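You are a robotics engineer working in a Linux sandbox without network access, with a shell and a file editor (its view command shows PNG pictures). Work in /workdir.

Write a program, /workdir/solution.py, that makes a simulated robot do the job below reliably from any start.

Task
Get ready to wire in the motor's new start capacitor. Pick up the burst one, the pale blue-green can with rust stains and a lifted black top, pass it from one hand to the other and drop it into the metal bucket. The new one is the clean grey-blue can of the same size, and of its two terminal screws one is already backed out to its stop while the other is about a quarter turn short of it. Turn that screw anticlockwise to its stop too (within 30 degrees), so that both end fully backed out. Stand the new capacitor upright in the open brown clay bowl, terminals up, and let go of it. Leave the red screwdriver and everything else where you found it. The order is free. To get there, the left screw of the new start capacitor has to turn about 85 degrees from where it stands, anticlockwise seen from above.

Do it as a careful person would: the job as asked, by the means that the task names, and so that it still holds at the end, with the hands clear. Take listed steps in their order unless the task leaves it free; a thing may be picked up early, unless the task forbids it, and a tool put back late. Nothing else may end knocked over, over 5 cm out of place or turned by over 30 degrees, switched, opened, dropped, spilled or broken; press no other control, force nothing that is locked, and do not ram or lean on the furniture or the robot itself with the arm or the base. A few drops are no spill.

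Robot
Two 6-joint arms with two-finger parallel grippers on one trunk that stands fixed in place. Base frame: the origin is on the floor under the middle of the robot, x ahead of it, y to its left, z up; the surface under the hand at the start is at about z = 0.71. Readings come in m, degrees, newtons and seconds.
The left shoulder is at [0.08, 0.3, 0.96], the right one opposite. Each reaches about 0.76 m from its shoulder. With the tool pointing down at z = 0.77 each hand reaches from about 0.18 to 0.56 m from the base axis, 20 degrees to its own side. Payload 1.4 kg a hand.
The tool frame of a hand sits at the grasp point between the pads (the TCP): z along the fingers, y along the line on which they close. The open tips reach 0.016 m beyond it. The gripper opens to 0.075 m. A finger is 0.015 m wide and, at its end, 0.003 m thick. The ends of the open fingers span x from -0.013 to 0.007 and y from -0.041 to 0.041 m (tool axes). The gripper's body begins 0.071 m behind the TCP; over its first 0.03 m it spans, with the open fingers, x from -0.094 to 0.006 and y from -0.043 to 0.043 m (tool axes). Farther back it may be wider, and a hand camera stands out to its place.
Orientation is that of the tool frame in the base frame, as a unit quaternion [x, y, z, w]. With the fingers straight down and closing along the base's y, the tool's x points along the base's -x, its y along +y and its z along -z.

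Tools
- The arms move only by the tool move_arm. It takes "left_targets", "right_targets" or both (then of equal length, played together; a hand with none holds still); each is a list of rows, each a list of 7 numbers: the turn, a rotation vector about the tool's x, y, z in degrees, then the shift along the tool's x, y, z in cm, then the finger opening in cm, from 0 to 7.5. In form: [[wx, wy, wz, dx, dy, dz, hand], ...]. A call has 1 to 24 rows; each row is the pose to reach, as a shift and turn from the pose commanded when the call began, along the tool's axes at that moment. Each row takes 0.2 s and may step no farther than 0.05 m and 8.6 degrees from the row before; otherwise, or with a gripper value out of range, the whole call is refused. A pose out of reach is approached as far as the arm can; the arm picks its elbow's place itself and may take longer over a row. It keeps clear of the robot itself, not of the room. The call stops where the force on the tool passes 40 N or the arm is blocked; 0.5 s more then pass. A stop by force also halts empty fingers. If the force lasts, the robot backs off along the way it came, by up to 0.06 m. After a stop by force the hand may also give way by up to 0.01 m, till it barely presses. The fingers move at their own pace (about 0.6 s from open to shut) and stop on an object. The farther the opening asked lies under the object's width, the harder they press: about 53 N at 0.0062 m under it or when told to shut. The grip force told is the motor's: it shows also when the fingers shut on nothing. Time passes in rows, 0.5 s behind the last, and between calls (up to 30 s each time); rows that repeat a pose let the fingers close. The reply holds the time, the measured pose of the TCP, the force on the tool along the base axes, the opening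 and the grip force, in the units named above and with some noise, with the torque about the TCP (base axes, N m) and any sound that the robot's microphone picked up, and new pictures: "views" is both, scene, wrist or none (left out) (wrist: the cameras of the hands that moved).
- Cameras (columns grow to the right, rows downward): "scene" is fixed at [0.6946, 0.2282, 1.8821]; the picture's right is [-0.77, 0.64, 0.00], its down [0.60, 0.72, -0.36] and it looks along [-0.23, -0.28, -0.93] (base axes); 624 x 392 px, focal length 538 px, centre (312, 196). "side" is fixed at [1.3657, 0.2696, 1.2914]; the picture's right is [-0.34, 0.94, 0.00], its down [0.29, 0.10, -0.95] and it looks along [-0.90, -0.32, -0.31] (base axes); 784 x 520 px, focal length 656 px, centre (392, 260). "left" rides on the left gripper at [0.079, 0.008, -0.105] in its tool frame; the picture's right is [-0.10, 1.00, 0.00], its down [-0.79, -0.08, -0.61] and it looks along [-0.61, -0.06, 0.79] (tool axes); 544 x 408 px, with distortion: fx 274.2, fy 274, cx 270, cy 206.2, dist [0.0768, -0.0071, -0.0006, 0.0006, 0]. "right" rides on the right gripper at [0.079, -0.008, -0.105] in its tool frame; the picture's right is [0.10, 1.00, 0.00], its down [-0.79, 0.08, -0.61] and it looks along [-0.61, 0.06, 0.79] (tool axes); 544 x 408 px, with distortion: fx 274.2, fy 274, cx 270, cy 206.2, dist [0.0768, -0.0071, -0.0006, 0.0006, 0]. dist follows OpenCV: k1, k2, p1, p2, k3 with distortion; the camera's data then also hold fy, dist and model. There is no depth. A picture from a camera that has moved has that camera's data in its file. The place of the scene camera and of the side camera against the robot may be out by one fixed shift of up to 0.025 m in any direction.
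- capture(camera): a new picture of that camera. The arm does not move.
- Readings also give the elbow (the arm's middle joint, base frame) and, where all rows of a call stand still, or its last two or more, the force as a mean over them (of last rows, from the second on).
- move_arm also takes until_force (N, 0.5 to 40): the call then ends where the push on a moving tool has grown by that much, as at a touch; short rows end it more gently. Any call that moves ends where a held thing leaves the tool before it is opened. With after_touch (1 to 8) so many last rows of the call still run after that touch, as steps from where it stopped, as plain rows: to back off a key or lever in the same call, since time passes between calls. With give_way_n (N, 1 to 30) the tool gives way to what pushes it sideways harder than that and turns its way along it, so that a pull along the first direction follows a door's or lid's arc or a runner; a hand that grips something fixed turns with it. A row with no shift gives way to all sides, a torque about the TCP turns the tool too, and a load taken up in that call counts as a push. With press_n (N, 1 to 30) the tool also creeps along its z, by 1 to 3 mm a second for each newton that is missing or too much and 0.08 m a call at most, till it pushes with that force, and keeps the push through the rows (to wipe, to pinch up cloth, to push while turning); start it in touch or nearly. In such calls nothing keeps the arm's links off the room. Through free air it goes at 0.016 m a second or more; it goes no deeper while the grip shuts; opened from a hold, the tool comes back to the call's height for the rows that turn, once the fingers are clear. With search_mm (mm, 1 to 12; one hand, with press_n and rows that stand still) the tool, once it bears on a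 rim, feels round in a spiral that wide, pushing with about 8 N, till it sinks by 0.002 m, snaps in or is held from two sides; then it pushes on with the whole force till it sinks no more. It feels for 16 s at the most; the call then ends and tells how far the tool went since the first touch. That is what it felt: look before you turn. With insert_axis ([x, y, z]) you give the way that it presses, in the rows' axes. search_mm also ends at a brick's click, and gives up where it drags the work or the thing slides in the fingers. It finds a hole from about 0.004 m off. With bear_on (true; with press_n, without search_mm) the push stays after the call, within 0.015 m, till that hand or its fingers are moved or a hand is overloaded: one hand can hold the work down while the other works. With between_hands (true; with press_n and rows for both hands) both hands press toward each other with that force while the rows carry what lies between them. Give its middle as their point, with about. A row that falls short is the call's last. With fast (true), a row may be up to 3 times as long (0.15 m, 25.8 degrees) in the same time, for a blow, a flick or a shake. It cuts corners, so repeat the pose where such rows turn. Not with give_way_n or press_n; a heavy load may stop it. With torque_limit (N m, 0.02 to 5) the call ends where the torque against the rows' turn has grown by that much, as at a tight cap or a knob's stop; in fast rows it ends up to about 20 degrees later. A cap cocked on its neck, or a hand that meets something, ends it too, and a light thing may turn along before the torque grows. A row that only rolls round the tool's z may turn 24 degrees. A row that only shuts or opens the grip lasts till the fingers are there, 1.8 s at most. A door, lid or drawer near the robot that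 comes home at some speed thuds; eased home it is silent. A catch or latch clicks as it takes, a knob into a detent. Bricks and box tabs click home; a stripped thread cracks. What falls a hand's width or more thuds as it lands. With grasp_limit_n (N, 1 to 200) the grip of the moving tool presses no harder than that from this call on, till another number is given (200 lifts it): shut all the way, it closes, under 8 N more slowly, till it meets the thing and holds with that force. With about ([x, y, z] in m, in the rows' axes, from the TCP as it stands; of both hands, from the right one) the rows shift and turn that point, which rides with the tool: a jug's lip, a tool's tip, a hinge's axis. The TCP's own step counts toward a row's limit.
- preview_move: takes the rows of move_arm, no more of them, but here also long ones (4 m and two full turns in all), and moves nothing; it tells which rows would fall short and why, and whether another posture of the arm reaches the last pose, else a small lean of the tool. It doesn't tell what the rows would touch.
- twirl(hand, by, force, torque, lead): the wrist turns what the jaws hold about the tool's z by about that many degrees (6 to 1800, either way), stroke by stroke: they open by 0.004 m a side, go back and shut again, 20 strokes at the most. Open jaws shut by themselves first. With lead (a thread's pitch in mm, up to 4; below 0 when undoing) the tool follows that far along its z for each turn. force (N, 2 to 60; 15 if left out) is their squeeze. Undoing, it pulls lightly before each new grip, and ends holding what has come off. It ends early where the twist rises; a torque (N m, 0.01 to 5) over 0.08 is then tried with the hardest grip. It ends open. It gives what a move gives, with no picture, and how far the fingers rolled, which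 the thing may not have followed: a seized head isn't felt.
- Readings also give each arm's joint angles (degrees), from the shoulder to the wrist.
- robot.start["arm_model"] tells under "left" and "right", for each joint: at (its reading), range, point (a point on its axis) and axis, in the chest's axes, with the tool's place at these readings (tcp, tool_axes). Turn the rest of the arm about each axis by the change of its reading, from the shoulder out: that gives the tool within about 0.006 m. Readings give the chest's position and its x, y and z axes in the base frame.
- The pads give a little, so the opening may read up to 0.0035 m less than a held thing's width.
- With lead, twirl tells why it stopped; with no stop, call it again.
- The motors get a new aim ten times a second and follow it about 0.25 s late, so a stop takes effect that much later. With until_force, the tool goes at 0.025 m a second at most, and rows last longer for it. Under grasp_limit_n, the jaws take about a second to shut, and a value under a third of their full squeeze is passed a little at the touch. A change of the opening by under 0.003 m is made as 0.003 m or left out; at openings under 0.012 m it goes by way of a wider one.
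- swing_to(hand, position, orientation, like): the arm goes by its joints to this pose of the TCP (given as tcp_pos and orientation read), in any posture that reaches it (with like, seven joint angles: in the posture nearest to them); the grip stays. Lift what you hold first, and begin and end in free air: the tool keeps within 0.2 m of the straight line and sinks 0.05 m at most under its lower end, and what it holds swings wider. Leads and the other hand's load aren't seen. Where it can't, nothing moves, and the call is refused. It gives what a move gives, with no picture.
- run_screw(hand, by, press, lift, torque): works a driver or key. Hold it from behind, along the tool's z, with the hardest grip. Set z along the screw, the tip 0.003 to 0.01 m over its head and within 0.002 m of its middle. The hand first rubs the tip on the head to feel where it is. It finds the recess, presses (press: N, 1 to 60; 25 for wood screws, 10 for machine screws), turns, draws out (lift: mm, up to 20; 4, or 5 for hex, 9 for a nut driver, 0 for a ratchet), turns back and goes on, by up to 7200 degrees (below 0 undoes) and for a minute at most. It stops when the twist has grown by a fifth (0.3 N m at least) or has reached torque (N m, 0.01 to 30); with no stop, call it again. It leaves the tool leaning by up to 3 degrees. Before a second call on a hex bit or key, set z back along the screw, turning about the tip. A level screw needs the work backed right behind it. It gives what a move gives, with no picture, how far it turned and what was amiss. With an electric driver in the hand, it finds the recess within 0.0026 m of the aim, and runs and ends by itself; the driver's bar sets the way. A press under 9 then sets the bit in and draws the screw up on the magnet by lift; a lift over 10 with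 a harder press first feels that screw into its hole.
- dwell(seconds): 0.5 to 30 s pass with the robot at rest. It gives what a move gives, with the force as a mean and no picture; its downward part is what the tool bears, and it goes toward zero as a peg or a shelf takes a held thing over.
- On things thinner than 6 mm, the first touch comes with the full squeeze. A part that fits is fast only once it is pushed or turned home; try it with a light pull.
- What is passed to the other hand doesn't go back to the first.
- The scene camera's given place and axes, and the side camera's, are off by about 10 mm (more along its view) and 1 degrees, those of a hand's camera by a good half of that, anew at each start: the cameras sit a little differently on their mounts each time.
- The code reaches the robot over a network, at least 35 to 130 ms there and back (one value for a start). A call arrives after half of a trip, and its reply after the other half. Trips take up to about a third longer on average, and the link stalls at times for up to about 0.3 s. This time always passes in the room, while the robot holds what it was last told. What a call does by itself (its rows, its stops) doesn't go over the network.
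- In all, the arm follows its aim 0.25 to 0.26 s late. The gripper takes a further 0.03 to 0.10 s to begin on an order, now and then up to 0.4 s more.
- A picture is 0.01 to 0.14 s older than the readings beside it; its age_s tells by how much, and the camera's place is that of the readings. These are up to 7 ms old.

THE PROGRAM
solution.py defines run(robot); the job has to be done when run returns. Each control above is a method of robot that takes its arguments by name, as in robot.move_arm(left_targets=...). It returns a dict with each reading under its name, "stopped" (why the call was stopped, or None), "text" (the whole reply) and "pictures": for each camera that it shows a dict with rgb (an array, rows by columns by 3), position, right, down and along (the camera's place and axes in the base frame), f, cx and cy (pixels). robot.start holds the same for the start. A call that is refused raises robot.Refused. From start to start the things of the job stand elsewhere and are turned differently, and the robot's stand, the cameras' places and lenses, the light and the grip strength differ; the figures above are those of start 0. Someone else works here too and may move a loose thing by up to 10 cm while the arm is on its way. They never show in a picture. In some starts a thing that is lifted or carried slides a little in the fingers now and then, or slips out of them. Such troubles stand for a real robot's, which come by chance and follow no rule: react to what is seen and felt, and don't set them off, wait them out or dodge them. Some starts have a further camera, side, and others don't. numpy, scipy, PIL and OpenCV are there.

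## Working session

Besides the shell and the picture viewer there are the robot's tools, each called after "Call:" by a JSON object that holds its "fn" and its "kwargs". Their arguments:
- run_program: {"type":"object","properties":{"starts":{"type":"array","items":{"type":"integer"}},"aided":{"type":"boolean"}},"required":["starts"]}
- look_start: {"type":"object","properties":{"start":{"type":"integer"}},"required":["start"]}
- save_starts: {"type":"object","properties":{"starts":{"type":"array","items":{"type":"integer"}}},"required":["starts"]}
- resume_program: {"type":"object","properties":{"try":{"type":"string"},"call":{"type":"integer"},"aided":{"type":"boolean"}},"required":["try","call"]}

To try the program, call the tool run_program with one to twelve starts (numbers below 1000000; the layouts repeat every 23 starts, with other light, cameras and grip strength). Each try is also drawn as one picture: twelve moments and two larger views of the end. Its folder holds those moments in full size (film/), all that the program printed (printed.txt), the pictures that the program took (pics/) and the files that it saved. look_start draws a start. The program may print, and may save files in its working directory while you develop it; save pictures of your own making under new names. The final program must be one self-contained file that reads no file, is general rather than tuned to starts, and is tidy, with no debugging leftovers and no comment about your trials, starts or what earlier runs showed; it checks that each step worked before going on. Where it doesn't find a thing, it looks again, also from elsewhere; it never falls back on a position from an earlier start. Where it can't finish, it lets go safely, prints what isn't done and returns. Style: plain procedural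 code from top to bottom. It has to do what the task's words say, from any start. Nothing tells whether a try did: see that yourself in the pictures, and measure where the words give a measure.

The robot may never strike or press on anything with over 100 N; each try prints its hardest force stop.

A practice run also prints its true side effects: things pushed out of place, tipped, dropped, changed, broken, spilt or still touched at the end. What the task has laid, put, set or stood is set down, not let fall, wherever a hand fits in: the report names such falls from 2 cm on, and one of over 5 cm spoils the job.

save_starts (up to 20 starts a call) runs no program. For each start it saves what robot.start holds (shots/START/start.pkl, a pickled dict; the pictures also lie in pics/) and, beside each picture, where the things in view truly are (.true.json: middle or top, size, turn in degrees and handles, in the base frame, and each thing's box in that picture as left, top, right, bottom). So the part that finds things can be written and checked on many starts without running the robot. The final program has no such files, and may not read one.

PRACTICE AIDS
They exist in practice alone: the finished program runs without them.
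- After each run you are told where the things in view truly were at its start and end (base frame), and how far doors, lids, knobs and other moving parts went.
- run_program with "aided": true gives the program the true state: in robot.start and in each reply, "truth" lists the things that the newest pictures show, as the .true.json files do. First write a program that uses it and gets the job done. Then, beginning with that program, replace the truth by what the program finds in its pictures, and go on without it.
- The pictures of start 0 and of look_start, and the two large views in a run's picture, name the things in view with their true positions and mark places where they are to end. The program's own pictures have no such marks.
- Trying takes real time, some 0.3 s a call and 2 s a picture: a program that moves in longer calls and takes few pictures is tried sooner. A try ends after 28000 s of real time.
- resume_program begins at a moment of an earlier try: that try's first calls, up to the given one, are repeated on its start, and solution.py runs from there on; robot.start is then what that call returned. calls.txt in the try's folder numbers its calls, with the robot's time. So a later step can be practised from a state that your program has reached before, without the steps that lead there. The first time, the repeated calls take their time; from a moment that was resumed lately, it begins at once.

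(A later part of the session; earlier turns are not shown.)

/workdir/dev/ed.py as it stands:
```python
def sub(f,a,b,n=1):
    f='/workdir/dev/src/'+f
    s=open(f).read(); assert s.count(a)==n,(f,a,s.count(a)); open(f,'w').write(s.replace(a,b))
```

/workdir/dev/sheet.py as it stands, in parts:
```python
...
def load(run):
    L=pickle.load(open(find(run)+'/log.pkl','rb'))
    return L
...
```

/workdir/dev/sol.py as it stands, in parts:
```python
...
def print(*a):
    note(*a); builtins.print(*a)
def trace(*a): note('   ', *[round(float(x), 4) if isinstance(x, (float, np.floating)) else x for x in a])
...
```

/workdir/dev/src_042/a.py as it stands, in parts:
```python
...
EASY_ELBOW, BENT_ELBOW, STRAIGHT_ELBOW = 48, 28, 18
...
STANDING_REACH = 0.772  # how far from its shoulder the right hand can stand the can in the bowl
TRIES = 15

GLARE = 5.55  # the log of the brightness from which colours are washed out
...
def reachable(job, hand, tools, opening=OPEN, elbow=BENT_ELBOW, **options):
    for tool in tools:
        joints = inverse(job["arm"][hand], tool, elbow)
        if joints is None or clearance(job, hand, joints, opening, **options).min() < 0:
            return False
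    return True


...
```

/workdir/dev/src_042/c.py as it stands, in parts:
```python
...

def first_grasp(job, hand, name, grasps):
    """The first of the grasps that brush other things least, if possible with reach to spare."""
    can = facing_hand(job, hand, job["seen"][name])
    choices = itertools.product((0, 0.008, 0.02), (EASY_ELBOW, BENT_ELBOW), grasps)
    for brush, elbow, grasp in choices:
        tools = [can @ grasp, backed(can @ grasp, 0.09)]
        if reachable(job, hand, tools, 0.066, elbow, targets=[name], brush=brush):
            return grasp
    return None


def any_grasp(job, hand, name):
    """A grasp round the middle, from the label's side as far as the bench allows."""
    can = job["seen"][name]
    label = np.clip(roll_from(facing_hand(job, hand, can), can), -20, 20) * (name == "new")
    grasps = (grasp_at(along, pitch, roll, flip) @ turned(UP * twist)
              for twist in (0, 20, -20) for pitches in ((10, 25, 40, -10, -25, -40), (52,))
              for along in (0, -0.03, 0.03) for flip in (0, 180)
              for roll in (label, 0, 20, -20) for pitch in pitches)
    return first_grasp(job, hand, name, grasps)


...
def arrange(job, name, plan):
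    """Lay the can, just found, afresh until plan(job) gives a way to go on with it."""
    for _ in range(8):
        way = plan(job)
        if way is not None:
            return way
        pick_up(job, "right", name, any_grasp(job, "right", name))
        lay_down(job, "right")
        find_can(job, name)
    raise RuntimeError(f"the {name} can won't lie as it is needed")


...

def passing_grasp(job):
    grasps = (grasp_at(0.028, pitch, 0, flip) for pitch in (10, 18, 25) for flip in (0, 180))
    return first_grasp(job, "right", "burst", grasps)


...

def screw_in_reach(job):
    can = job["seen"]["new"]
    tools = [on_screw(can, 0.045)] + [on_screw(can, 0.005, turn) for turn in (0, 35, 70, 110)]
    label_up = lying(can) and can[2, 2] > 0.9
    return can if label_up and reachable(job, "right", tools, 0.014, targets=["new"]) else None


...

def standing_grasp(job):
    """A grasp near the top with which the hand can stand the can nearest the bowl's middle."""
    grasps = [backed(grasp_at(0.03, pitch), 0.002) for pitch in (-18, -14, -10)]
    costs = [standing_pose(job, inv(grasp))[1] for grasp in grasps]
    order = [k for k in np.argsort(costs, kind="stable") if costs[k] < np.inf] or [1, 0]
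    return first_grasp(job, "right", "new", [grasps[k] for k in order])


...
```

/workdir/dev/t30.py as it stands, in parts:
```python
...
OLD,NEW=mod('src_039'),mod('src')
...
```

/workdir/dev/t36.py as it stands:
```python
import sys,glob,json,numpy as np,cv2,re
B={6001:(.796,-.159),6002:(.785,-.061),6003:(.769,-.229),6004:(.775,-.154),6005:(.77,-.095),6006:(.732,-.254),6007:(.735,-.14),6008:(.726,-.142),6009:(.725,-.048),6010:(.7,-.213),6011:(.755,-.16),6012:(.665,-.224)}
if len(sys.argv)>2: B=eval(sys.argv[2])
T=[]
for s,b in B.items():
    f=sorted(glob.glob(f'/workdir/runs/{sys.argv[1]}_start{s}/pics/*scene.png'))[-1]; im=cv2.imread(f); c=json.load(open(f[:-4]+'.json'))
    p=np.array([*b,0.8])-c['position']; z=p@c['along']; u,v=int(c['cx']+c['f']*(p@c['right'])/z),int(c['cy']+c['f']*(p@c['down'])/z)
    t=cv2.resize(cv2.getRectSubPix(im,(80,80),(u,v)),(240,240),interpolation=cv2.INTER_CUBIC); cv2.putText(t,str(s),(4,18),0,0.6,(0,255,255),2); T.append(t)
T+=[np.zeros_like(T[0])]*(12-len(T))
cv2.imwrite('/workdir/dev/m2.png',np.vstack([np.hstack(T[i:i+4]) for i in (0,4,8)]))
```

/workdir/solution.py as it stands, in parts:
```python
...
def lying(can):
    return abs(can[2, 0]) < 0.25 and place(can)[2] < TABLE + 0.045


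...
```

View /workdir/dev/m2.png

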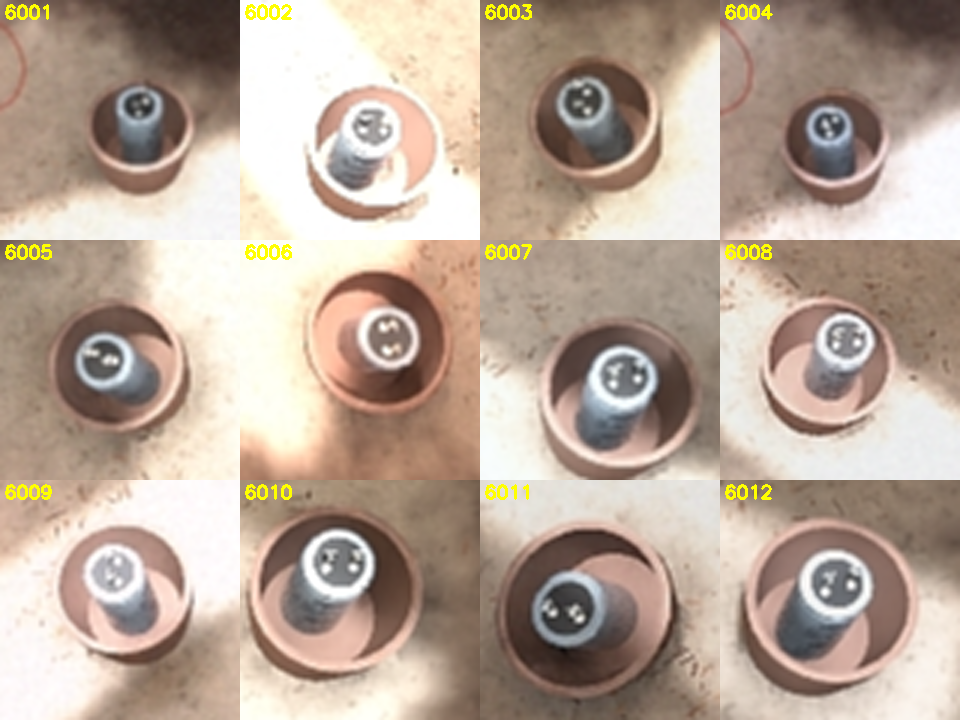

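Call:
{"fn": "run_program", "kwargs": {"starts": [6013,6014,6015,6016,6017,6018,6019,6020,6021,6022,6023]}}

```text
start 6013: the program ran to its end; ended at 250 s after 164 calls; force stops 0; side effects: none; picture: runs/044_start6013/film.png
truly, at the start (base frame, m): burst start capacitor middle [0.511, -0.24, 0.735], turned -90.0 degrees; metal bucket middle [0.492, 0.245, 0.84], turned -176.0 degrees; new start capacitor middle [0.529, -0.1, 0.735], turned -90.0 degrees; clay bowl middle [0.766, -0.047, 0.748], turned -64.0 degrees; red screwdriver middle [0.502, -0.447, 0.723], turned -90.0 degrees; metal bucket handle middle [0.485, 0.337, 0.945], turned to 93.0 degrees (shut 93.0, open -93.0)
truly, at the end (base frame, m): burst start capacitor middle [0.527, 0.247, 0.739], turned -79.0 degrees; metal bucket middle [0.492, 0.245, 0.84], turned -176.0 degrees; new start capacitor middle [0.763, -0.043, 0.776], turned -70.0 degrees; clay bowl middle [0.766, -0.047, 0.748], turned -64.0 degrees; red screwdriver middle [0.502, -0.447, 0.723], turned -90.0 degrees; metal bucket handle middle [0.486, 0.338, 0.945], turned to 93.0 degrees (shut 93.0, open -93.0)
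truly, parts that move: metal bucket handle turns from 93 (shut) to -93 (open) degrees: 93 at the start, 93 to 93 on the way, 93 at the end; right screw of the new start capacitor turns from 0 (shut) to 1200 (open) degrees: 1200 at the start, 1200 to 1200 on the way, 1200 at the end; left screw of the new start capacitor turns from 0 (shut) to 1200 (open) degrees: 1110 at the start, 1109.8 to 1200 on the way, 1200 at the end
Done: the burst capacitor is in the bucket
Done: the new capacitor's left screw is backed out
Done: the new capacitor stands in the bowl

start 6014: the program ran to its end; ended at 259 s after 177 calls; force stops 0; side effects: none; picture: runs/044_start6014/film.png
truly, at the start (base frame, m): burst start capacitor middle [0.511, -0.24, 0.735], turned -90.0 degrees; metal bucket middle [0.498, 0.185, 0.84], turned 1.0 degrees; new start capacitor middle [0.529, -0.1, 0.735], turned -90.0 degrees; clay bowl middle [0.768, -0.043, 0.748], turned -40.0 degrees; red screwdriver middle [0.502, -0.447, 0.723], turned -90.0 degrees; metal bucket handle middle [0.5, 0.092, 0.945], turned to 93.0 degrees (shut 93.0, open -93.0)
truly, at the end (base frame, m): burst start capacitor middle [0.558, 0.166, 0.775], turned -173.0 degrees; metal bucket middle [0.499, 0.185, 0.84], turned 1.0 degrees; new start capacitor middle [0.767, -0.049, 0.776], turned -69.0 degrees; clay bowl middle [0.768, -0.043, 0.748], turned -40.0 degrees; red screwdriver middle [0.502, -0.447, 0.723], turned -90.0 degrees
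truly, parts that move: metal bucket handle turns from 93 (shut) to -93 (open) degrees: 93 at the start, 93 to 93 on the way, 93 at the end; right screw of the new start capacitor turns from 0 (shut) to 1200 (open) degrees: 1200 at the start, 1200 to 1200 on the way, 1200 at the end; left screw of the burst start capacitor turns from 0 (shut) to 1200 (open) degrees: 300 at the start, 300 to 300 on the way, 300 at the end; left screw of the new start capacitor turns from 0 (shut) to 1200 (open) degrees: 1110 at the start, 1109.4 to 1200 on the way, 1200 at the end; meter dial turns from 0 (shut) to 135 (open) degrees: 0 at the start, 0 to 0 on the way, 0 at the end
bin_burst_can: the can isn't where it was
Done: the burst capacitor is in the bucket
Done: the new capacitor's left screw is backed out
Done: the new capacitor stands in the bowl

start 6015: the program ran to its end; ended at 324 s after 216 calls; force stops 1, the hardest at 44 N; side effects: none; picture: runs/044_start6015/film.png
truly, at the start (base frame, m): burst start capacitor middle [0.511, -0.19, 0.735], turned -90.0 degrees; metal bucket middle [0.625, 0.312, 0.84], turned -148.0 degrees; new start capacitor middle [0.529, -0.05, 0.735], turned -90.0 degrees; clay bowl middle [0.706, -0.119, 0.748], turned 35.0 degrees; red screwdriver middle [0.502, -0.397, 0.723], turned -90.0 degrees; left screw of the burst start capacitor middle [0.567, -0.18, 0.736], turned to 300.0 degrees (shut 0.0, open 1200.0); metal bucket handle middle [0.576, 0.39, 0.945], turned to 93.0 degrees (shut 93.0, open -93.0); right screw of the new start capacitor middle [0.583, -0.059, 0.737], turned to 1200.0 degrees (shut 0.0, open 1200.0)
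truly, at the end (base frame, m): burst start capacitor middle [0.625, 0.311, 0.739], turned 93.0 degrees; metal bucket middle [0.631, 0.313, 0.84], turned -147.0 degrees; new start capacitor middle [0.712, -0.116, 0.776], turned -80.0 degrees; clay bowl middle [0.706, -0.119, 0.748], turned 35.0 degrees; red screwdriver middle [0.502, -0.397, 0.723], turned -90.0 degrees; metal bucket handle middle [0.581, 0.391, 0.945], turned to 93.0 degrees (shut 93.0, open -93.0)
truly, parts that move: left screw of the burst start capacitor turns from 0 (shut) to 1200 (open) degrees: 300 at the start, 300 to 300 on the way, 300 at the end; metal bucket handle turns from 93 (shut) to -93 (open) degrees: 93 at the start, 93 to 93 on the way, 93 at the end; right screw of the new start capacitor turns from 0 (shut) to 1200 (open) degrees: 1200 at the start, 1200 to 1200 on the way, 1200 at the end; blue reset button slides from 0 (shut) to 6 (open) mm: -0 at the start, -0 to -0 on the way, -0 at the end; left screw of the new start capacitor turns from 0 (shut) to 1200 (open) degrees: 1110 at the start, 1109.1 to 1200 on the way, 1200 at the end; green start button slides from 0 (shut) to 6 (open) mm: -0 at the start, -0 to -0 on the way, -0 at the end; big pulley turns from 0 (shut) to 360 (open) degrees: 0 at the start, 0 to 0 on the way, 0 at the end; red isolator knob turns from 0 (shut) to 90 (open) degrees: 0 at the start, 0 to 0 on the way, 0 at the end
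bin_burst_can: stopped in row 8 (right hand): the held thing left the tool; the commanded pose is now the measured one
bin_burst_can: stopped in row 3 (right hand): the force on the tool passed its limit at 44 N (the readings are from after the stop); the commanded pose is now the measured one
Done: the burst capacitor is in the bucket
Done: the new capacitor's left screw is backed out
Done: the new capacitor stands in the bowl

start 6016: the program ran to its end; ended at 259 s after 163 calls; force stops 0; side effects: none; picture: runs/044_start6016/film.png
truly, at the start (base frame, m): burst start capacitor middle [0.511, -0.14, 0.735], turned -90.0 degrees; metal bucket middle [0.549, 0.393, 0.84], turned -132.0 degrees; new start capacitor middle [0.529, 0.0, 0.735], turned -90.0 degrees; clay bowl middle [0.725, 0.023, 0.748], turned -135.0 degrees; red screwdriver middle [0.502, -0.347, 0.723], turned -90.0 degrees; metal bucket handle middle [0.48, 0.455, 0.945], turned to 93.0 degrees (shut 93.0, open -93.0); left screw of the burst start capacitor middle [0.567, -0.13, 0.736], turned to 300.0 degrees (shut 0.0, open 1200.0); right screw of the new start capacitor middle [0.583, -0.009, 0.737], turned to 1200.0 degrees (shut 0.0, open 1200.0)
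truly, at the end (base frame, m): burst start capacitor middle [0.61, 0.427, 0.775], turned -102.0 degrees; metal bucket middle [0.552, 0.395, 0.84], turned -132.0 degrees; new start capacitor middle [0.73, 0.016, 0.776], turned -56.0 degrees; clay bowl middle [0.725, 0.023, 0.748], turned -135.0 degrees; metal bucket handle middle [0.483, 0.457, 0.945], turned to 93.0 degrees (shut 93.0, open -93.0); red screwdriver middle [0.502, -0.347, 0.723], turned -90.0 degrees
truly, parts that move: metal bucket handle turns from 93 (shut) to -93 (open) degrees: 93 at the start, 93 to 93 on the way, 93 at the end; left screw of the burst start capacitor turns from 0 (shut) to 1200 (open) degrees: 300 at the start, 300 to 300 on the way, 300 at the end; right screw of the new start capacitor turns from 0 (shut) to 1200 (open) degrees: 1200 at the start, 1200 to 1200 on the way, 1200 at the end; left screw of the new start capacitor turns from 0 (shut) to 1200 (open) degrees: 1110 at the start, 1109.9 to 1200 on the way, 1200 at the end; blue reset button slides from 0 (shut) to 6 (open) mm: -0 at the start, -0 to -0 on the way, -0 at the end
Done: the burst capacitor is in the bucket
Done: the new capacitor's left screw is backed out
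Done: the new capacitor stands in the bowl

start 6017: the program ran to its end; ended at 250 s after 166 calls; force stops 0; side effects: none; picture: runs/044_start6017/film.png
truly, at the start (base frame, m): burst start capacitor middle [0.511, -0.19, 0.735], turned -90.0 degrees; metal bucket middle [0.627, 0.158, 0.84], turned 85.0 degrees; left screw of the new start capacitor middle [0.583, -0.04, 0.737], turned to 1110.0 degrees (shut 0.0, open 1200.0); new start capacitor middle [0.529, -0.05, 0.735], turned -90.0 degrees; clay bowl middle [0.707, -0.148, 0.748], turned 94.0 degrees; red screwdriver middle [0.502, -0.397, 0.723], turned -90.0 degrees; metal bucket handle middle [0.719, 0.15, 0.945], turned to 93.0 degrees (shut 93.0, open -93.0)
truly, at the end (base frame, m): burst start capacitor middle [0.674, 0.182, 0.739], turned -142.0 degrees; metal bucket middle [0.629, 0.156, 0.84], turned 85.0 degrees; new start capacitor middle [0.711, -0.151, 0.776], turned -76.0 degrees; clay bowl middle [0.707, -0.148, 0.748], turned 94.0 degrees; red screwdriver middle [0.502, -0.397, 0.723], turned -90.0 degrees
truly, parts that move: left screw of the new start capacitor turns from 0 (shut) to 1200 (open) degrees: 1110 at the start, 1110 to 1200 on the way, 1200 at the end; metal bucket handle turns from 93 (shut) to -93 (open) degrees: 93 at the start, 93 to 93 on the way, 93 at the end; right screw of the new start capacitor turns from 0 (shut) to 1200 (open) degrees: 1200 at the start, 1200 to 1200 on the way, 1200 at the end; left screw of the burst start capacitor turns from 0 (shut) to 1200 (open) degrees: 300 at the start, 300 to 300 on the way, 300 at the end; green start button slides from 0 (shut) to 6 (open) mm: -0 at the start, -0 to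 -0 on the way, -0 at the end; blue reset button slides from 0 (shut) to 6 (open) mm: -0 at the start, -0 to -0 on the way, -0 at the end
Done: the burst capacitor is in the bucket
Done: the new capacitor's left screw is backed out
Done: the new capacitor stands in the bowl

start 6018: the program ran to its end; ended at 395 s after 268 calls; force stops 0; side effects: none; picture: runs/044_start6018/film.png
truly, at the start (base frame, m): burst start capacitor middle [0.511, -0.19, 0.735], turned -90.0 degrees; metal bucket middle [0.628, 0.308, 0.84], turned 159.0 degrees; left screw of the new start capacitor middle [0.583, -0.04, 0.737], turned to 1110.0 degrees (shut 0.0, open 1200.0); new start capacitor middle [0.529, -0.05, 0.735], turned -90.0 degrees; clay bowl middle [0.716, -0.214, 0.748], turned -113.0 degrees; red screwdriver middle [0.502, -0.397, 0.723], turned -90.0 degrees; right screw of the new start capacitor middle [0.583, -0.059, 0.737], turned to 1200.0 degrees (shut 0.0, open 1200.0); metal bucket handle middle [0.662, 0.394, 0.945], turned to 93.0 degrees (shut 93.0, open -93.0)
truly, at the end (base frame, m): burst start capacitor middle [0.643, 0.306, 0.739], turned 94.0 degrees; metal bucket middle [0.631, 0.308, 0.84], turned 159.0 degrees; left screw of the new start capacitor middle [0.72, -0.196, 0.829], turned to 1200.0 degrees (shut 0.0, open 1200.0); new start capacitor middle [0.721, -0.206, 0.776], turned -102.0 degrees; clay bowl middle [0.716, -0.214, 0.748], turned -113.0 degrees; red screwdriver middle [0.502, -0.397, 0.723], turned -90.0 degrees; metal bucket handle middle [0.664, 0.395, 0.945], turned to 93.0 degrees (shut 93.0, open -93.0)
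truly, parts that move: left screw of the new start capacitor turns from 0 (shut) to 1200 (open) degrees: 1110 at the start, 1109.9 to 1200 on the way, 1200 at the end; right screw of the new start capacitor turns from 0 (shut) to 1200 (open) degrees: 1200 at the start, 1200 to 1200 on the way, 1200 at the end; metal bucket handle turns from 93 (shut) to -93 (open) degrees: 93 at the start, 93 to 93 on the way, 93 at the end; left screw of the burst start capacitor turns from 0 (shut) to 1200 (open) degrees: 300 at the start, 300 to 300 on the way, 300 at the end; right screw of the burst start capacitor turns from 0 (shut) to 1200 (open) degrees: 300 at the start, 300 to 300 on the way, 300 at the end; blue reset button slides from 0 (shut) to 6 (open) mm: -0 at the start, -0 to -0 on the way, -0 at the end; green start button slides from 0 (shut) to 6 (open) mm: -0 at the start, -0 to -0 on the way, -0 at the end; red stop button slides from 0 (shut) to 6 (open) mm: -0 at the start, -0 to -0 on the way, -0 at the end
Done: the burst capacitor is in the bucket
turn_screw: the can isn't where it was
Done: the new capacitor's left screw is backed out
Done: the new capacitor stands in the bowl

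start 6019: the program ran to its end; ended at 243 s after 162 calls; force stops 0; side effects: none; picture: runs/044_start6019/film.png
truly, at the start (base frame, m): burst start capacitor middle [0.511, -0.19, 0.735], turned -90.0 degrees; metal bucket middle [0.623, 0.352, 0.84], turned 119.0 degrees; new start capacitor middle [0.529, -0.05, 0.735], turned -90.0 degrees; clay bowl middle [0.792, -0.096, 0.748], turned -119.0 degrees; red screwdriver middle [0.502, -0.397, 0.723], turned -90.0 degrees; right screw of the new start capacitor middle [0.583, -0.059, 0.737], turned to 1200.0 degrees (shut 0.0, open 1200.0); metal bucket handle middle [0.704, 0.396, 0.945], turned to 93.0 degrees (shut 93.0, open -93.0)
truly, at the end (base frame, m): burst start capacitor middle [0.648, 0.372, 0.739], turned -82.0 degrees; metal bucket middle [0.625, 0.352, 0.84], turned 119.0 degrees; new start capacitor middle [0.793, -0.098, 0.776], turned -70.0 degrees; clay bowl middle [0.792, -0.096, 0.748], turned -119.0 degrees; red screwdriver middle [0.502, -0.397, 0.723], turned -90.0 degrees
truly, parts that move: right screw of the new start capacitor turns from 0 (shut) to 1200 (open) degrees: 1200 at the start, 1200 to 1200 on the way, 1200 at the end; metal bucket handle turns from 93 (shut) to -93 (open) degrees: 93 at the start, 93 to 93 on the way, 93 at the end; left screw of the new start capacitor turns from 0 (shut) to 1200 (open) degrees: 1110 at the start, 1109.7 to 1200 on the way, 1199.9 at the end; meter dial turns from 0 (shut) to 135 (open) degrees: 0 at the start, 0 to 0 on the way, 0 at the end
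Done: the burst capacitor is in the bucket
Done: the new capacitor's left screw is backed out
Done: the new capacitor stands in the bowl

start 6020: the program ran to its end; ended at 248 s after 164 calls; force stops 0; side effects: none; picture: runs/044_start6020/film.png
truly, at the start (base frame, m): burst start capacitor middle [0.561, -0.24, 0.735], turned -90.0 degrees; metal bucket middle [0.612, 0.209, 0.84], turned -41.0 degrees; new start capacitor middle [0.579, -0.1, 0.735], turned -90.0 degrees; clay bowl middle [0.818, -0.227, 0.748], turned 56.0 degrees; red screwdriver middle [0.552, -0.447, 0.723], turned -90.0 degrees; metal bucket handle middle [0.551, 0.139, 0.945], turned to 93.0 degrees (shut 93.0, open -93.0)
truly, at the end (base frame, m): burst start capacitor middle [0.617, 0.163, 0.739], turned 74.0 degrees; metal bucket middle [0.616, 0.208, 0.84], turned -41.0 degrees; new start capacitor middle [0.812, -0.224, 0.776], turned -84.0 degrees; clay bowl middle [0.818, -0.227, 0.748], turned 56.0 degrees; red screwdriver middle [0.552, -0.447, 0.723], turned -90.0 degrees
truly, parts that move: metal bucket handle turns from 93 (shut) to -93 (open) degrees: 93 at the start, 93 to 93 on the way, 93 at the end; green start button slides from 0 (shut) to 6 (open) mm: -0 at the start, -0 to -0 on the way, -0 at the end; right screw of the new start capacitor turns from 0 (shut) to 1200 (open) degrees: 1200 at the start, 1200 to 1200 on the way, 1200 at the end; left screw of the burst start capacitor turns from 0 (shut) to 1200 (open) degrees: 300 at the start, 300 to 300 on the way, 300 at the end; right screw of the burst start capacitor turns from 0 (shut) to 1200 (open) degrees: 300 at the start, 300 to 300 on the way, 300 at the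 end; left screw of the new start capacitor turns from 0 (shut) to 1200 (open) degrees: 1110 at the start, 1110 to 1200 on the way, 1200 at the end; red isolator knob turns from 0 (shut) to 90 (open) degrees: 0 at the start, 0 to 0 on the way, 0 at the end; blue reset button slides from 0 (shut) to 6 (open) mm: -0 at the start, -0 to -0 on the way, -0 at the end
Done: the burst capacitor is in the bucket
Done: the new capacitor's left screw is backed out
Done: the new capacitor stands in the bowl

start 6021: the program ran to its end; ended at 262 s after 171 calls; force stops 0; side effects: none; picture: runs/044_start6021/film.png
truly, at the start (base frame, m): burst start capacitor middle [0.511, -0.24, 0.735], turned -90.0 degrees; metal bucket middle [0.454, 0.213, 0.84], turned 141.0 degrees; new start capacitor middle [0.529, -0.1, 0.735], turned -90.0 degrees; clay bowl middle [0.749, -0.026, 0.748], turned 128.0 degrees; metal bucket handle middle [0.513, 0.285, 0.945], turned to 93.0 degrees (shut 93.0, open -93.0); red screwdriver middle [0.502, -0.447, 0.723], turned -90.0 degrees
truly, at the end (base frame, m): burst start capacitor middle [0.522, 0.194, 0.775], turned -153.0 degrees; metal bucket middle [0.457, 0.213, 0.84], turned 141.0 degrees; new start capacitor middle [0.75, -0.028, 0.776], turned -67.0 degrees; clay bowl middle [0.749, -0.026, 0.748], turned 128.0 degrees; red screwdriver middle [0.502, -0.447, 0.723], turned -90.0 degrees; metal bucket handle middle [0.515, 0.285, 0.945], turned to 93.0 degrees (shut 93.0, open -93.0)
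truly, parts that move: metal bucket handle turns from 93 (shut) to -93 (open) degrees: 93 at the start, 93 to 93 on the way, 93 at the end; right screw of the new start capacitor turns from 0 (shut) to 1200 (open) degrees: 1200 at the start, 1200 to 1200 on the way, 1200 at the end; left screw of the new start capacitor turns from 0 (shut) to 1200 (open) degrees: 1110 at the start, 1109.9 to 1200 on the way, 1200 at the end
Done: the burst capacitor is in the bucket
Done: the new capacitor's left screw is backed out
Done: the new capacitor stands in the bowl

start 6022: the program ran to its end; ended at 270 s after 183 calls; force stops 0; side effects: none; picture: runs/044_start6022/film.png
truly, at the start (base frame, m): burst start capacitor middle [0.511, -0.19, 0.735], turned -90.0 degrees; metal bucket middle [0.64, 0.282, 0.84], turned -178.0 degrees; new start capacitor middle [0.529, -0.05, 0.735], turned -90.0 degrees; clay bowl middle [0.744, -0.051, 0.748], turned -5.0 degrees; red screwdriver middle [0.502, -0.397, 0.723], turned -90.0 degrees; left screw of the burst start capacitor middle [0.567, -0.18, 0.736], turned to 300.0 degrees (shut 0.0, open 1200.0); right screw of the new start capacitor middle [0.583, -0.059, 0.737], turned to 1200.0 degrees (shut 0.0, open 1200.0); metal bucket handle middle [0.637, 0.375, 0.945], turned to 93.0 degrees (shut 93.0, open -93.0)
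truly, at the end (base frame, m): burst start capacitor middle [0.673, 0.314, 0.739], turned -111.0 degrees; metal bucket middle [0.643, 0.281, 0.84], turned -178.0 degrees; new start capacitor middle [0.744, -0.048, 0.776], turned -70.0 degrees; clay bowl middle [0.744, -0.051, 0.748], turned -5.0 degrees; red screwdriver middle [0.502, -0.397, 0.723], turned -90.0 degrees; metal bucket handle middle [0.64, 0.373, 0.945], turned to 93.0 degrees (shut 93.0, open -93.0)
truly, parts that move: left screw of the burst start capacitor turns from 0 (shut) to 1200 (open) degrees: 300 at the start, 300 to 300 on the way, 300 at the end; right screw of the new start capacitor turns from 0 (shut) to 1200 (open) degrees: 1200 at the start, 1200 to 1200 on the way, 1200 at the end; metal bucket handle turns from 93 (shut) to -93 (open) degrees: 93 at the start, 93 to 93 on the way, 93 at the end; left screw of the new start capacitor turns from 0 (shut) to 1200 (open) degrees: 1110 at the start, 1109.9 to 1200 on the way, 1200 at the end
Done: the burst capacitor is in the bucket
turn_screw: stopped in row 4 (right hand): the held thing left the tool; the commanded pose is now the measured one
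Done: the new capacitor's left screw is backed out
Done: the new capacitor stands in the bowl

start 6023: the program ran to its end; ended at 289 s after 192 calls; force stops 0; side effects: none; picture: runs/044_start6023/film.png
truly, at the start (base frame, m): burst start capacitor middle [0.561, -0.24, 0.735], turned -90.0 degrees; metal bucket middle [0.585, 0.188, 0.84], turned -5.0 degrees; new start capacitor middle [0.579, -0.1, 0.735], turned -90.0 degrees; clay bowl middle [0.721, -0.288, 0.748], turned 25.0 degrees; red screwdriver middle [0.552, -0.447, 0.723], turned -90.0 degrees; metal bucket handle middle [0.576, 0.096, 0.945], turned to 93.0 degrees (shut 93.0, open -93.0)
truly, at the end (base frame, m): burst start capacitor middle [0.597, 0.146, 0.739], turned 116.0 degrees; metal bucket middle [0.589, 0.189, 0.84], turned -6.0 degrees; left screw of the new start capacitor middle [0.725, -0.271, 0.829], turned to 1200.0 degrees (shut 0.0, open 1200.0); new start capacitor middle [0.728, -0.28, 0.776], turned -83.0 degrees; clay bowl middle [0.721, -0.288, 0.748], turned 25.0 degrees; red screwdriver middle [0.552, -0.447, 0.723], turned -90.0 degrees
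truly, parts that move: metal bucket handle turns from 93 (shut) to -93 (open) degrees: 93 at the start, 93 to 93 on the way, 93 at the end; right screw of the new start capacitor turns from 0 (shut) to 1200 (open) degrees: 1200 at the start, 1200 to 1200 on the way, 1200 at the end; right screw of the burst start capacitor turns from 0 (shut) to 1200 (open) degrees: 300 at the start, 300 to 300 on the way, 300 at the end; left screw of the new start capacitor turns from 0 (shut) to 1200 (open) degrees: 1110 at the start, 1109.6 to 1200 on the way, 1200 at the end
Done: the burst capacitor is in the bucket
Done: the new capacitor's left screw is backed out
stand_new_can: stopped in row 4 (right hand): the held thing left the tool; the commanded pose is now the measured one
Done: the new capacitor stands in the bowl
```

```bash
cd /workdir && sed -n 38,75p runs/044_start6015/calls.txt | cut -c1-190; ls runs/044_start6015/pics | grep png | sed -n 10,40p | tr '\n' ' '; python3 dev/t36.py 044 "{6013:(.766,-.047),6014:(.768,-.043),6015:(.706,-.119),6016:(.725,.023),6017:(.707,-.148),6018:(.716,-.214),6019:(.792,-.096),6020:(.818,-.227),6021:(.749,-.026),6022:(.744,-.051),6023:(.721,-.288)}"
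```

```text
38 59.8 s move_arm
39 61.0 s move_arm
40 62.2 s move_arm
41 63.4 s move_arm
42 65.4 s move_arm
43 66.8 s move_arm
44 66.8 s capture
45 69.4 s move_arm
46 71.2 s move_arm
47 73.2 s move_arm
48 74.7 s move_arm
49 76.9 s move_arm
50 79.7 s move_arm
51 79.8 s capture
52 82.7 s move_arm
53 82.7 s capture
54 84.4 s move_arm
55 84.5 s capture
56 86.8 s move_arm
57 88.6 s move_arm
58 88.7 s capture
59 90.2 s move_arm
60 91.4 s move_arm
61 91.5 s capture
62 92.7 s move_arm
63 94.0 s move_arm
64 95.5 s move_arm
65 96.5 s move_arm
66 98.3 s move_arm
67 99.9 s move_arm
68 101.7 s move_arm
69 104.7 s move_arm
70 104.7 s capture
71 107.8 s move_arm
72 107.9 s capture
73 110.1 s move_arm
74 112.0 s move_arm
75 112.0 s capture
020_scene.png 021_scene.png 022_scene.png 023_scene.png 028_left.png 030_left.png 036_scene.png 038_right.png 042_right.png 045_right.png 054_right.png 063_scene.png 065_right.png 067_right.png 071_right.png 074_right.png 086_scene.png 088_right.png 092_right.png 095_right.png 103_right.png 110_right.png 111_left.png 115_left.png 120_left.png 131_left.png 132_scene.png 135_scene.png 138_scene.png 140_right.png 142_right.png 
```

View /workdir/dev/m2.png

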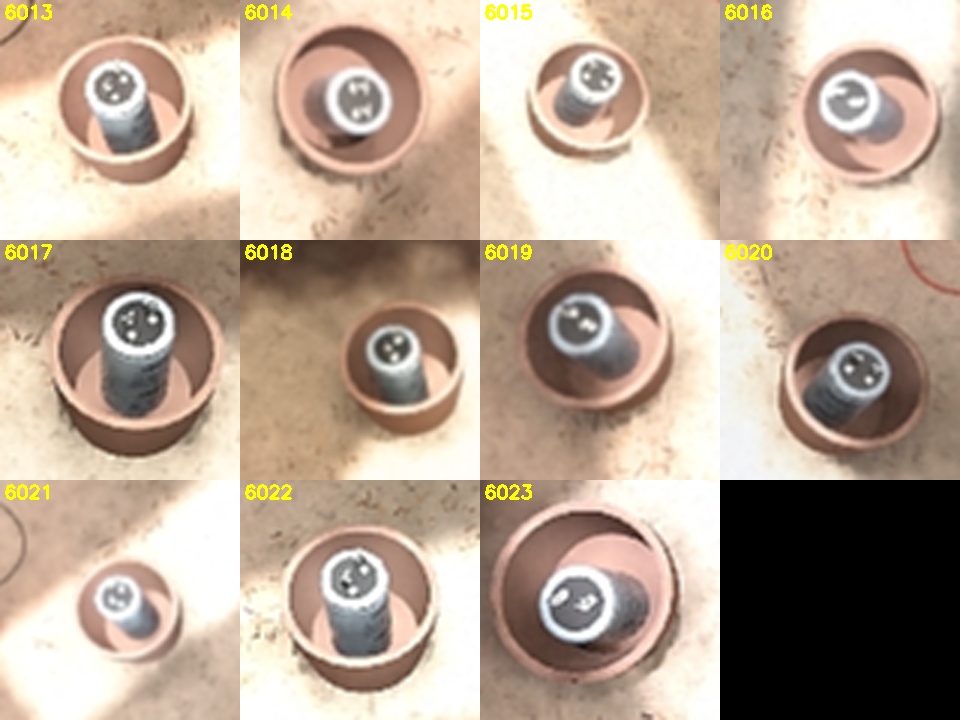

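```bash
cd /workdir && python3 - <<'E'
import cv2,numpy as np
T=[]
for n in ('063_scene','065_right','067_right','071_right','074_right','086_scene'):
    t=cv2.resize(cv2.imread(f'runs/044_start6015/pics/{n}.png'),(480,340)); cv2.putText(t,n,(4,18),0,0.6,(0,0,255),2); T.append(t)
cv2.imwrite('dev/m1.png',np.vstack([np.hstack(T[:3]),np.hstack(T[3:])]))
E
cat runs/044_start6015/pics/074_right.json | cut -c1-500
```

```text
{"position": [0.3903, -0.1142, 0.8753], "right": [-0.0804, 0.9967, -0.0049], "down": [0.7352, 0.0626, 0.675], "along": [0.6731, 0.0506, -0.7378], "f": 274.2, "cx": 270.0, "cy": 206.2, "fy": 274.0, "dist": [0.0768, -0.0071, -0.0006, 0.0006, 0], "model": "radial", "age_s": 0.04}
```

View /workdir/dev/m1.png

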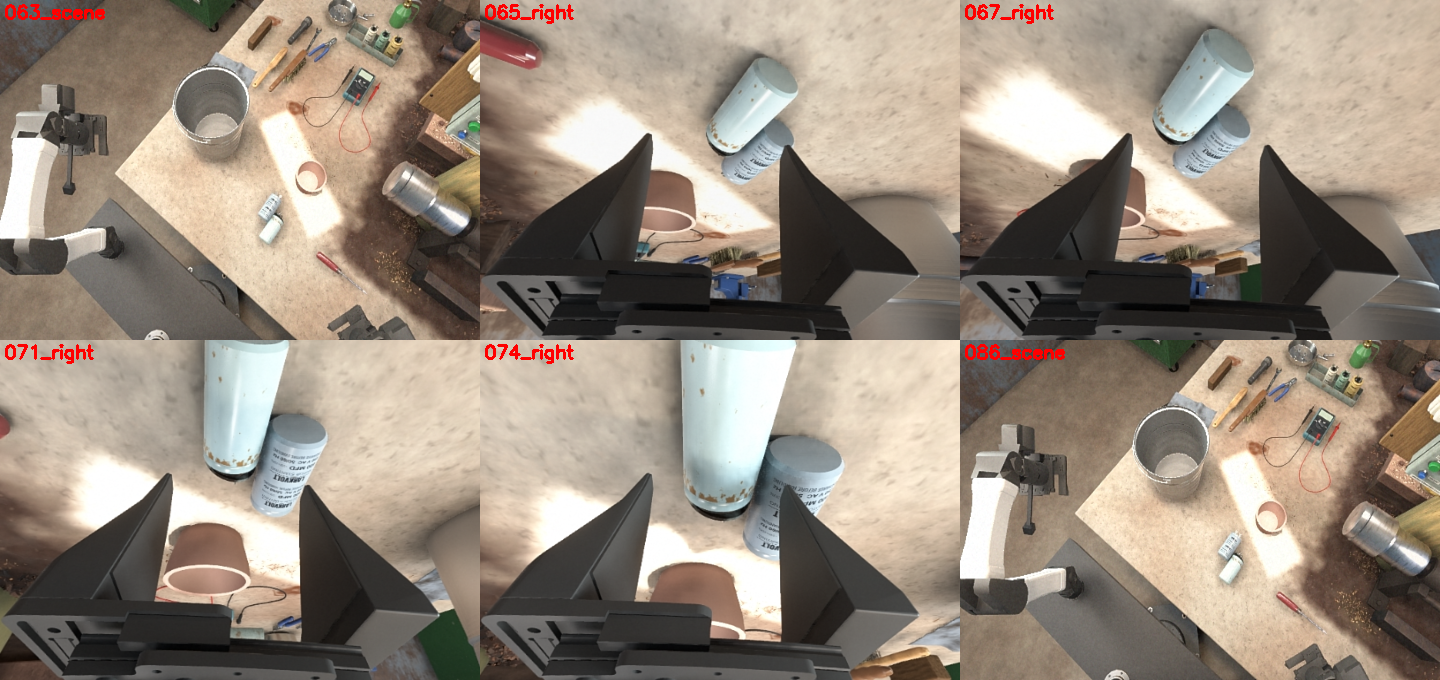

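```bash
cd /workdir && cp solution.py dev/final_B.py && cd dev && python3 - <<'E'
from ed import sub
sub('a.py','''TRIES = 15
''','''BRUSHES = (0, 0.008, 0.02)  # by how much a hand's margins to other things shrink if they have to
TRIES = 15
''')
sub('c.py','def first_grasp(job, hand, name, grasps):','def first_grasp(job, hand, name, grasps, brushes):')
sub('c.py','itertools.product((0, 0.008, 0.02), (EASY_ELBOW','itertools.product(brushes, (EASY_ELBOW')
sub('c.py','    return first_grasp(job, hand, name, grasps)\n','    return first_grasp(job, hand, name, grasps, BRUSHES)\n')
sub('c.py','''    """Lay the can, just found, afresh until plan(job) gives a way to go on with it."""
    for _ in range(8):
        way = plan(job)
''','''    """Lay the can, just found, afresh until plan gives a way to go on with it.

    A way that comes close to other things counts only once laying the can afresh hasn't helped.
    """
    for laid in range(8):
        way = plan(job, BRUSHES[:laid + 1])
''')
sub('c.py','def passing_grasp(job):','def passing_grasp(job, brushes):')
sub('c.py','first_grasp(job, "right", "burst", grasps)','first_grasp(job, "right", "burst", grasps, brushes)')
sub('c.py','def standing_grasp(job):','def standing_grasp(job, brushes):')
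sub('c.py','[grasps[k] for k in order])','[grasps[k] for k in order], brushes)')
sub('c.py','def screw_in_reach(job):','def screw_in_reach(job, brushes):')
sub('c.py','''    label_up = lying(can) and can[2, 2] > 0.9
    return can if label_up and reachable(job, "right", tools, 0.014, targets=["new"]) else None
''','''    free = reachable(job, "right", tools, 0.014, targets=["new"], brush=max(brushes))
    return can if free and lying(can) and can[2, 2] > 0.9 else None
''')
E
cat > t37.py <<'E'
exec(open('/workdir/dev/t30.py').read().split('for d in')[0])
import collections
S=NEW; C=collections.Counter()
for d in sorted(glob.glob('/workdir/runs/0[34]*')):
    try: txt=open(d+'/trace.txt').read(); L=pickle.load(open(d+'/log.pkl','rb'))
    except: continue
    for m in re.finditer(r'r travel<pick_up .*\n  view (\d+) right',txt):
        job=L[int(m.group(1))][2]; nxt=re.search(r'r travel<(\w+)',txt[m.end():])
        if not nxt or nxt.group(1) not in ('pass_can','stand_new_can'): continue
        name,plan=('burst','passing_grasp') if nxt.group(1)=='pass_can' else ('new','standing_grasp')
        need=next((b for b in S['BRUSHES'] if S[plan](job,(b,)) is not None),None)
        C[name,need]+=1
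        if need!=0: print(d[-13:],name,need,S['place'](job['seen'][name]).round(3))
print(C)
E
python3 t37.py; cd ..; python3 dev/build.py; awk 'length>100' dev/src/[abc].py
```

```text
037_start4004 burst 0.008 [ 0.487 -0.059  0.735]
041_start5002 burst 0.02 [ 0.472 -0.156  0.735]
Counter({('burst', 0): 64, ('new', 0): 62, ('burst', 0.008): 1, ('burst', 0.02): 1})
1674 lines
```

Call:
{"fn": "run_program", "kwargs": {"starts": [6015]}}

```text
start 6015: the program ran to its end; ended at 321 s after 217 calls; force stops 0; side effects: none; picture: runs/045_start6015/film.png
truly, at the start (base frame, m): burst start capacitor middle [0.511, -0.19, 0.735], turned -90.0 degrees; metal bucket middle [0.625, 0.312, 0.84], turned -148.0 degrees; new start capacitor middle [0.529, -0.05, 0.735], turned -90.0 degrees; clay bowl middle [0.706, -0.119, 0.748], turned 35.0 degrees; red screwdriver middle [0.502, -0.397, 0.723], turned -90.0 degrees; left screw of the burst start capacitor middle [0.567, -0.18, 0.736], turned to 300.0 degrees (shut 0.0, open 1200.0); metal bucket handle middle [0.576, 0.39, 0.945], turned to 93.0 degrees (shut 93.0, open -93.0); right screw of the new start capacitor middle [0.583, -0.059, 0.737], turned to 1200.0 degrees (shut 0.0, open 1200.0)
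truly, at the end (base frame, m): burst start capacitor middle [0.655, 0.304, 0.739], turned 74.0 degrees; metal bucket middle [0.627, 0.311, 0.84], turned -148.0 degrees; new start capacitor middle [0.711, -0.115, 0.776], turned -79.0 degrees; clay bowl middle [0.706, -0.119, 0.748], turned 35.0 degrees; red screwdriver middle [0.502, -0.397, 0.723], turned -90.0 degrees; metal bucket handle middle [0.578, 0.39, 0.945], turned to 93.0 degrees (shut 93.0, open -93.0)
truly, parts that move: left screw of the burst start capacitor turns from 0 (shut) to 1200 (open) degrees: 300 at the start, 300 to 300 on the way, 300 at the end; metal bucket handle turns from 93 (shut) to -93 (open) degrees: 93 at the start, 93 to 93 on the way, 93 at the end; right screw of the new start capacitor turns from 0 (shut) to 1200 (open) degrees: 1200 at the start, 1200 to 1200 on the way, 1200 at the end; blue reset button slides from 0 (shut) to 6 (open) mm: -0 at the start, -0 to -0 on the way, -0 at the end; left screw of the new start capacitor turns from 0 (shut) to 1200 (open) degrees: 1110 at the start, 1109.7 to 1200 on the way, 1200 at the end; green start button slides from 0 (shut) to 6 (open) mm: -0 at the start, -0 to -0 on the way, -0 at the end
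Done: the burst capacitor is in the bucket
Done: the new capacitor's left screw is backed out
stand_new_can: stopped in row 6 (right hand): the held thing left the tool; the commanded pose is now the measured one
Done: the new capacitor stands in the bowl
```

```bash
cd /workdir && grep -n -E "view|found" runs/045_start6015/trace.txt | sed -n 10,16p; V=$(awk '/view [0-9]+ scene/{v=$2} /travel<look_at_can/{print v; exit}' runs/045_start6015/trace.txt); echo $V; python3 dev/build.py resume 045_start6015 $V "job['reply']=robot.start; job['seen']['burst']=shifted([0.45,-0.12,0.735])
print(attempt(job, bin_burst_can, 5)); attempt(job, put_down, 3)"
```

```text
36:  view 9 left (call 23)
38:  view 10 left (call 25)
42:  view 11 scene (call 29)
45:  view 12 right (call 31)
51:    found burst [ 0.4901 -0.1933  0.7281] [ 0.9958  0.0228 -0.0884] [-0.0514  0.9406 -0.3356]
54:  view 13 right (call 34)
58:  view 14 right (call 37)
Traceback (most recent call last):
  File "/workdir/dev/build.py", line 15, in <module>
    k=sys.argv.index('resume'); run,vid,code=sys.argv[k+1:k+4]
                                ^^^^^^^^^^^^
ValueError: not enough values to unpack (expected 3, got 2)
```

Call:
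{"fn": "resume_program", "kwargs": {"try": "044_start6015", "call": 50}}

```text
start 6015: the program ran to its end; ended at 80 s after 0 calls; force stops 0; side effects: none; picture: runs/046_start6015/film.png
truly, at the start (base frame, m): burst start capacitor middle [0.511, -0.19, 0.735], turned -90.0 degrees; metal bucket middle [0.625, 0.312, 0.84], turned -148.0 degrees; new start capacitor middle [0.529, -0.05, 0.735], turned -90.0 degrees; clay bowl middle [0.706, -0.119, 0.748], turned 35.0 degrees; red screwdriver middle [0.502, -0.397, 0.723], turned -90.0 degrees; left screw of the burst start capacitor middle [0.567, -0.18, 0.736], turned to 300.0 degrees (shut 0.0, open 1200.0); metal bucket handle middle [0.576, 0.39, 0.945], turned to 93.0 degrees (shut 93.0, open -93.0); right screw of the new start capacitor middle [0.583, -0.059, 0.737], turned to 1200.0 degrees (shut 0.0, open 1200.0)
truly, at the end (base frame, m): burst start capacitor middle [0.469, -0.1, 0.735], turned 88.0 degrees; metal bucket middle [0.625, 0.312, 0.84], turned -148.0 degrees; new start capacitor middle [0.529, -0.049, 0.735], turned -91.0 degrees; clay bowl middle [0.706, -0.119, 0.748], turned 35.0 degrees; red screwdriver middle [0.502, -0.397, 0.723], turned -90.0 degrees; metal bucket handle middle [0.576, 0.39, 0.945], turned to 93.0 degrees (shut 93.0, open -93.0); left screw of the burst start capacitor middle [0.525, -0.105, 0.726], turned to 300.0 degrees (shut 0.0, open 1200.0)
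truly, parts that move: left screw of the burst start capacitor turns from 0 (shut) to 1200 (open) degrees: 300 at the start, 300 to 300 on the way, 300 at the end; metal bucket handle turns from 93 (shut) to -93 (open) degrees: 93 at the start, 93 to 93 on the way, 93 at the end; right screw of the new start capacitor turns from 0 (shut) to 1200 (open) degrees: 1200 at the start, 1200 to 1200 on the way, 1200 at the end; blue reset button slides from 0 (shut) to 6 (open) mm: -0 at the start, -0 to -0 on the way, -0 at the end
Traceback (most recent call last):
  File "solution.py", line 1671, in run
    try: _run(Spy(robot))
         ~~~~^^^^^^^^^^^^
  File "solution.py", line 1615, in run
    job["mount"] = {hand: inv(job["aim"][hand]) @ camera_pose(start["pictures"][hand])
                                                              ~~~~~~~~~~~~~~~~~^^^^^^
KeyError: 'left'
```

```bash
cd /workdir && python3 dev/build.py resume 045_start6015 11 "job['reply']=robot.start; job['seen']['burst']=shifted([0.45,-0.12,0.735])
print(attempt(job, bin_burst_can, 5)); attempt(job, put_down, 3)"
```

```text
call 29 /workdir/runs/045_start6015
1681 lines
```

Call:
{"fn": "resume_program", "kwargs": {"try": "044_start6015", "call": 50}}

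```text
start 6015: the program ran to its end; ended at 211 s after 90 calls; force stops 0; side effects: none; picture: runs/047_start6015/film.png
truly, at the start (base frame, m): burst start capacitor middle [0.511, -0.19, 0.735], turned -90.0 degrees; metal bucket middle [0.625, 0.312, 0.84], turned -148.0 degrees; new start capacitor middle [0.529, -0.05, 0.735], turned -90.0 degrees; clay bowl middle [0.706, -0.119, 0.748], turned 35.0 degrees; red screwdriver middle [0.502, -0.397, 0.723], turned -90.0 degrees; left screw of the burst start capacitor middle [0.567, -0.18, 0.736], turned to 300.0 degrees (shut 0.0, open 1200.0); metal bucket handle middle [0.576, 0.39, 0.945], turned to 93.0 degrees (shut 93.0, open -93.0); right screw of the new start capacitor middle [0.583, -0.059, 0.737], turned to 1200.0 degrees (shut 0.0, open 1200.0)
truly, at the end (base frame, m): burst start capacitor middle [0.635, 0.286, 0.739], turned 119.0 degrees; metal bucket middle [0.63, 0.314, 0.84], turned -147.0 degrees; new start capacitor middle [0.551, -0.041, 0.735], turned -93.0 degrees; clay bowl middle [0.706, -0.119, 0.748], turned 35.0 degrees; red screwdriver middle [0.502, -0.397, 0.723], turned -90.0 degrees; metal bucket handle middle [0.58, 0.391, 0.945], turned to 93.0 degrees (shut 93.0, open -93.0)
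truly, parts that move: left screw of the burst start capacitor turns from 0 (shut) to 1200 (open) degrees: 300 at the start, 300 to 300 on the way, 300 at the end; metal bucket handle turns from 93 (shut) to -93 (open) degrees: 93 at the start, 93 to 93 on the way, 93 at the end; right screw of the new start capacitor turns from 0 (shut) to 1200 (open) degrees: 1200 at the start, 1200 to 1200 on the way, 1200 at the end
bin_burst_can: the right hand was held back on its way
True
```

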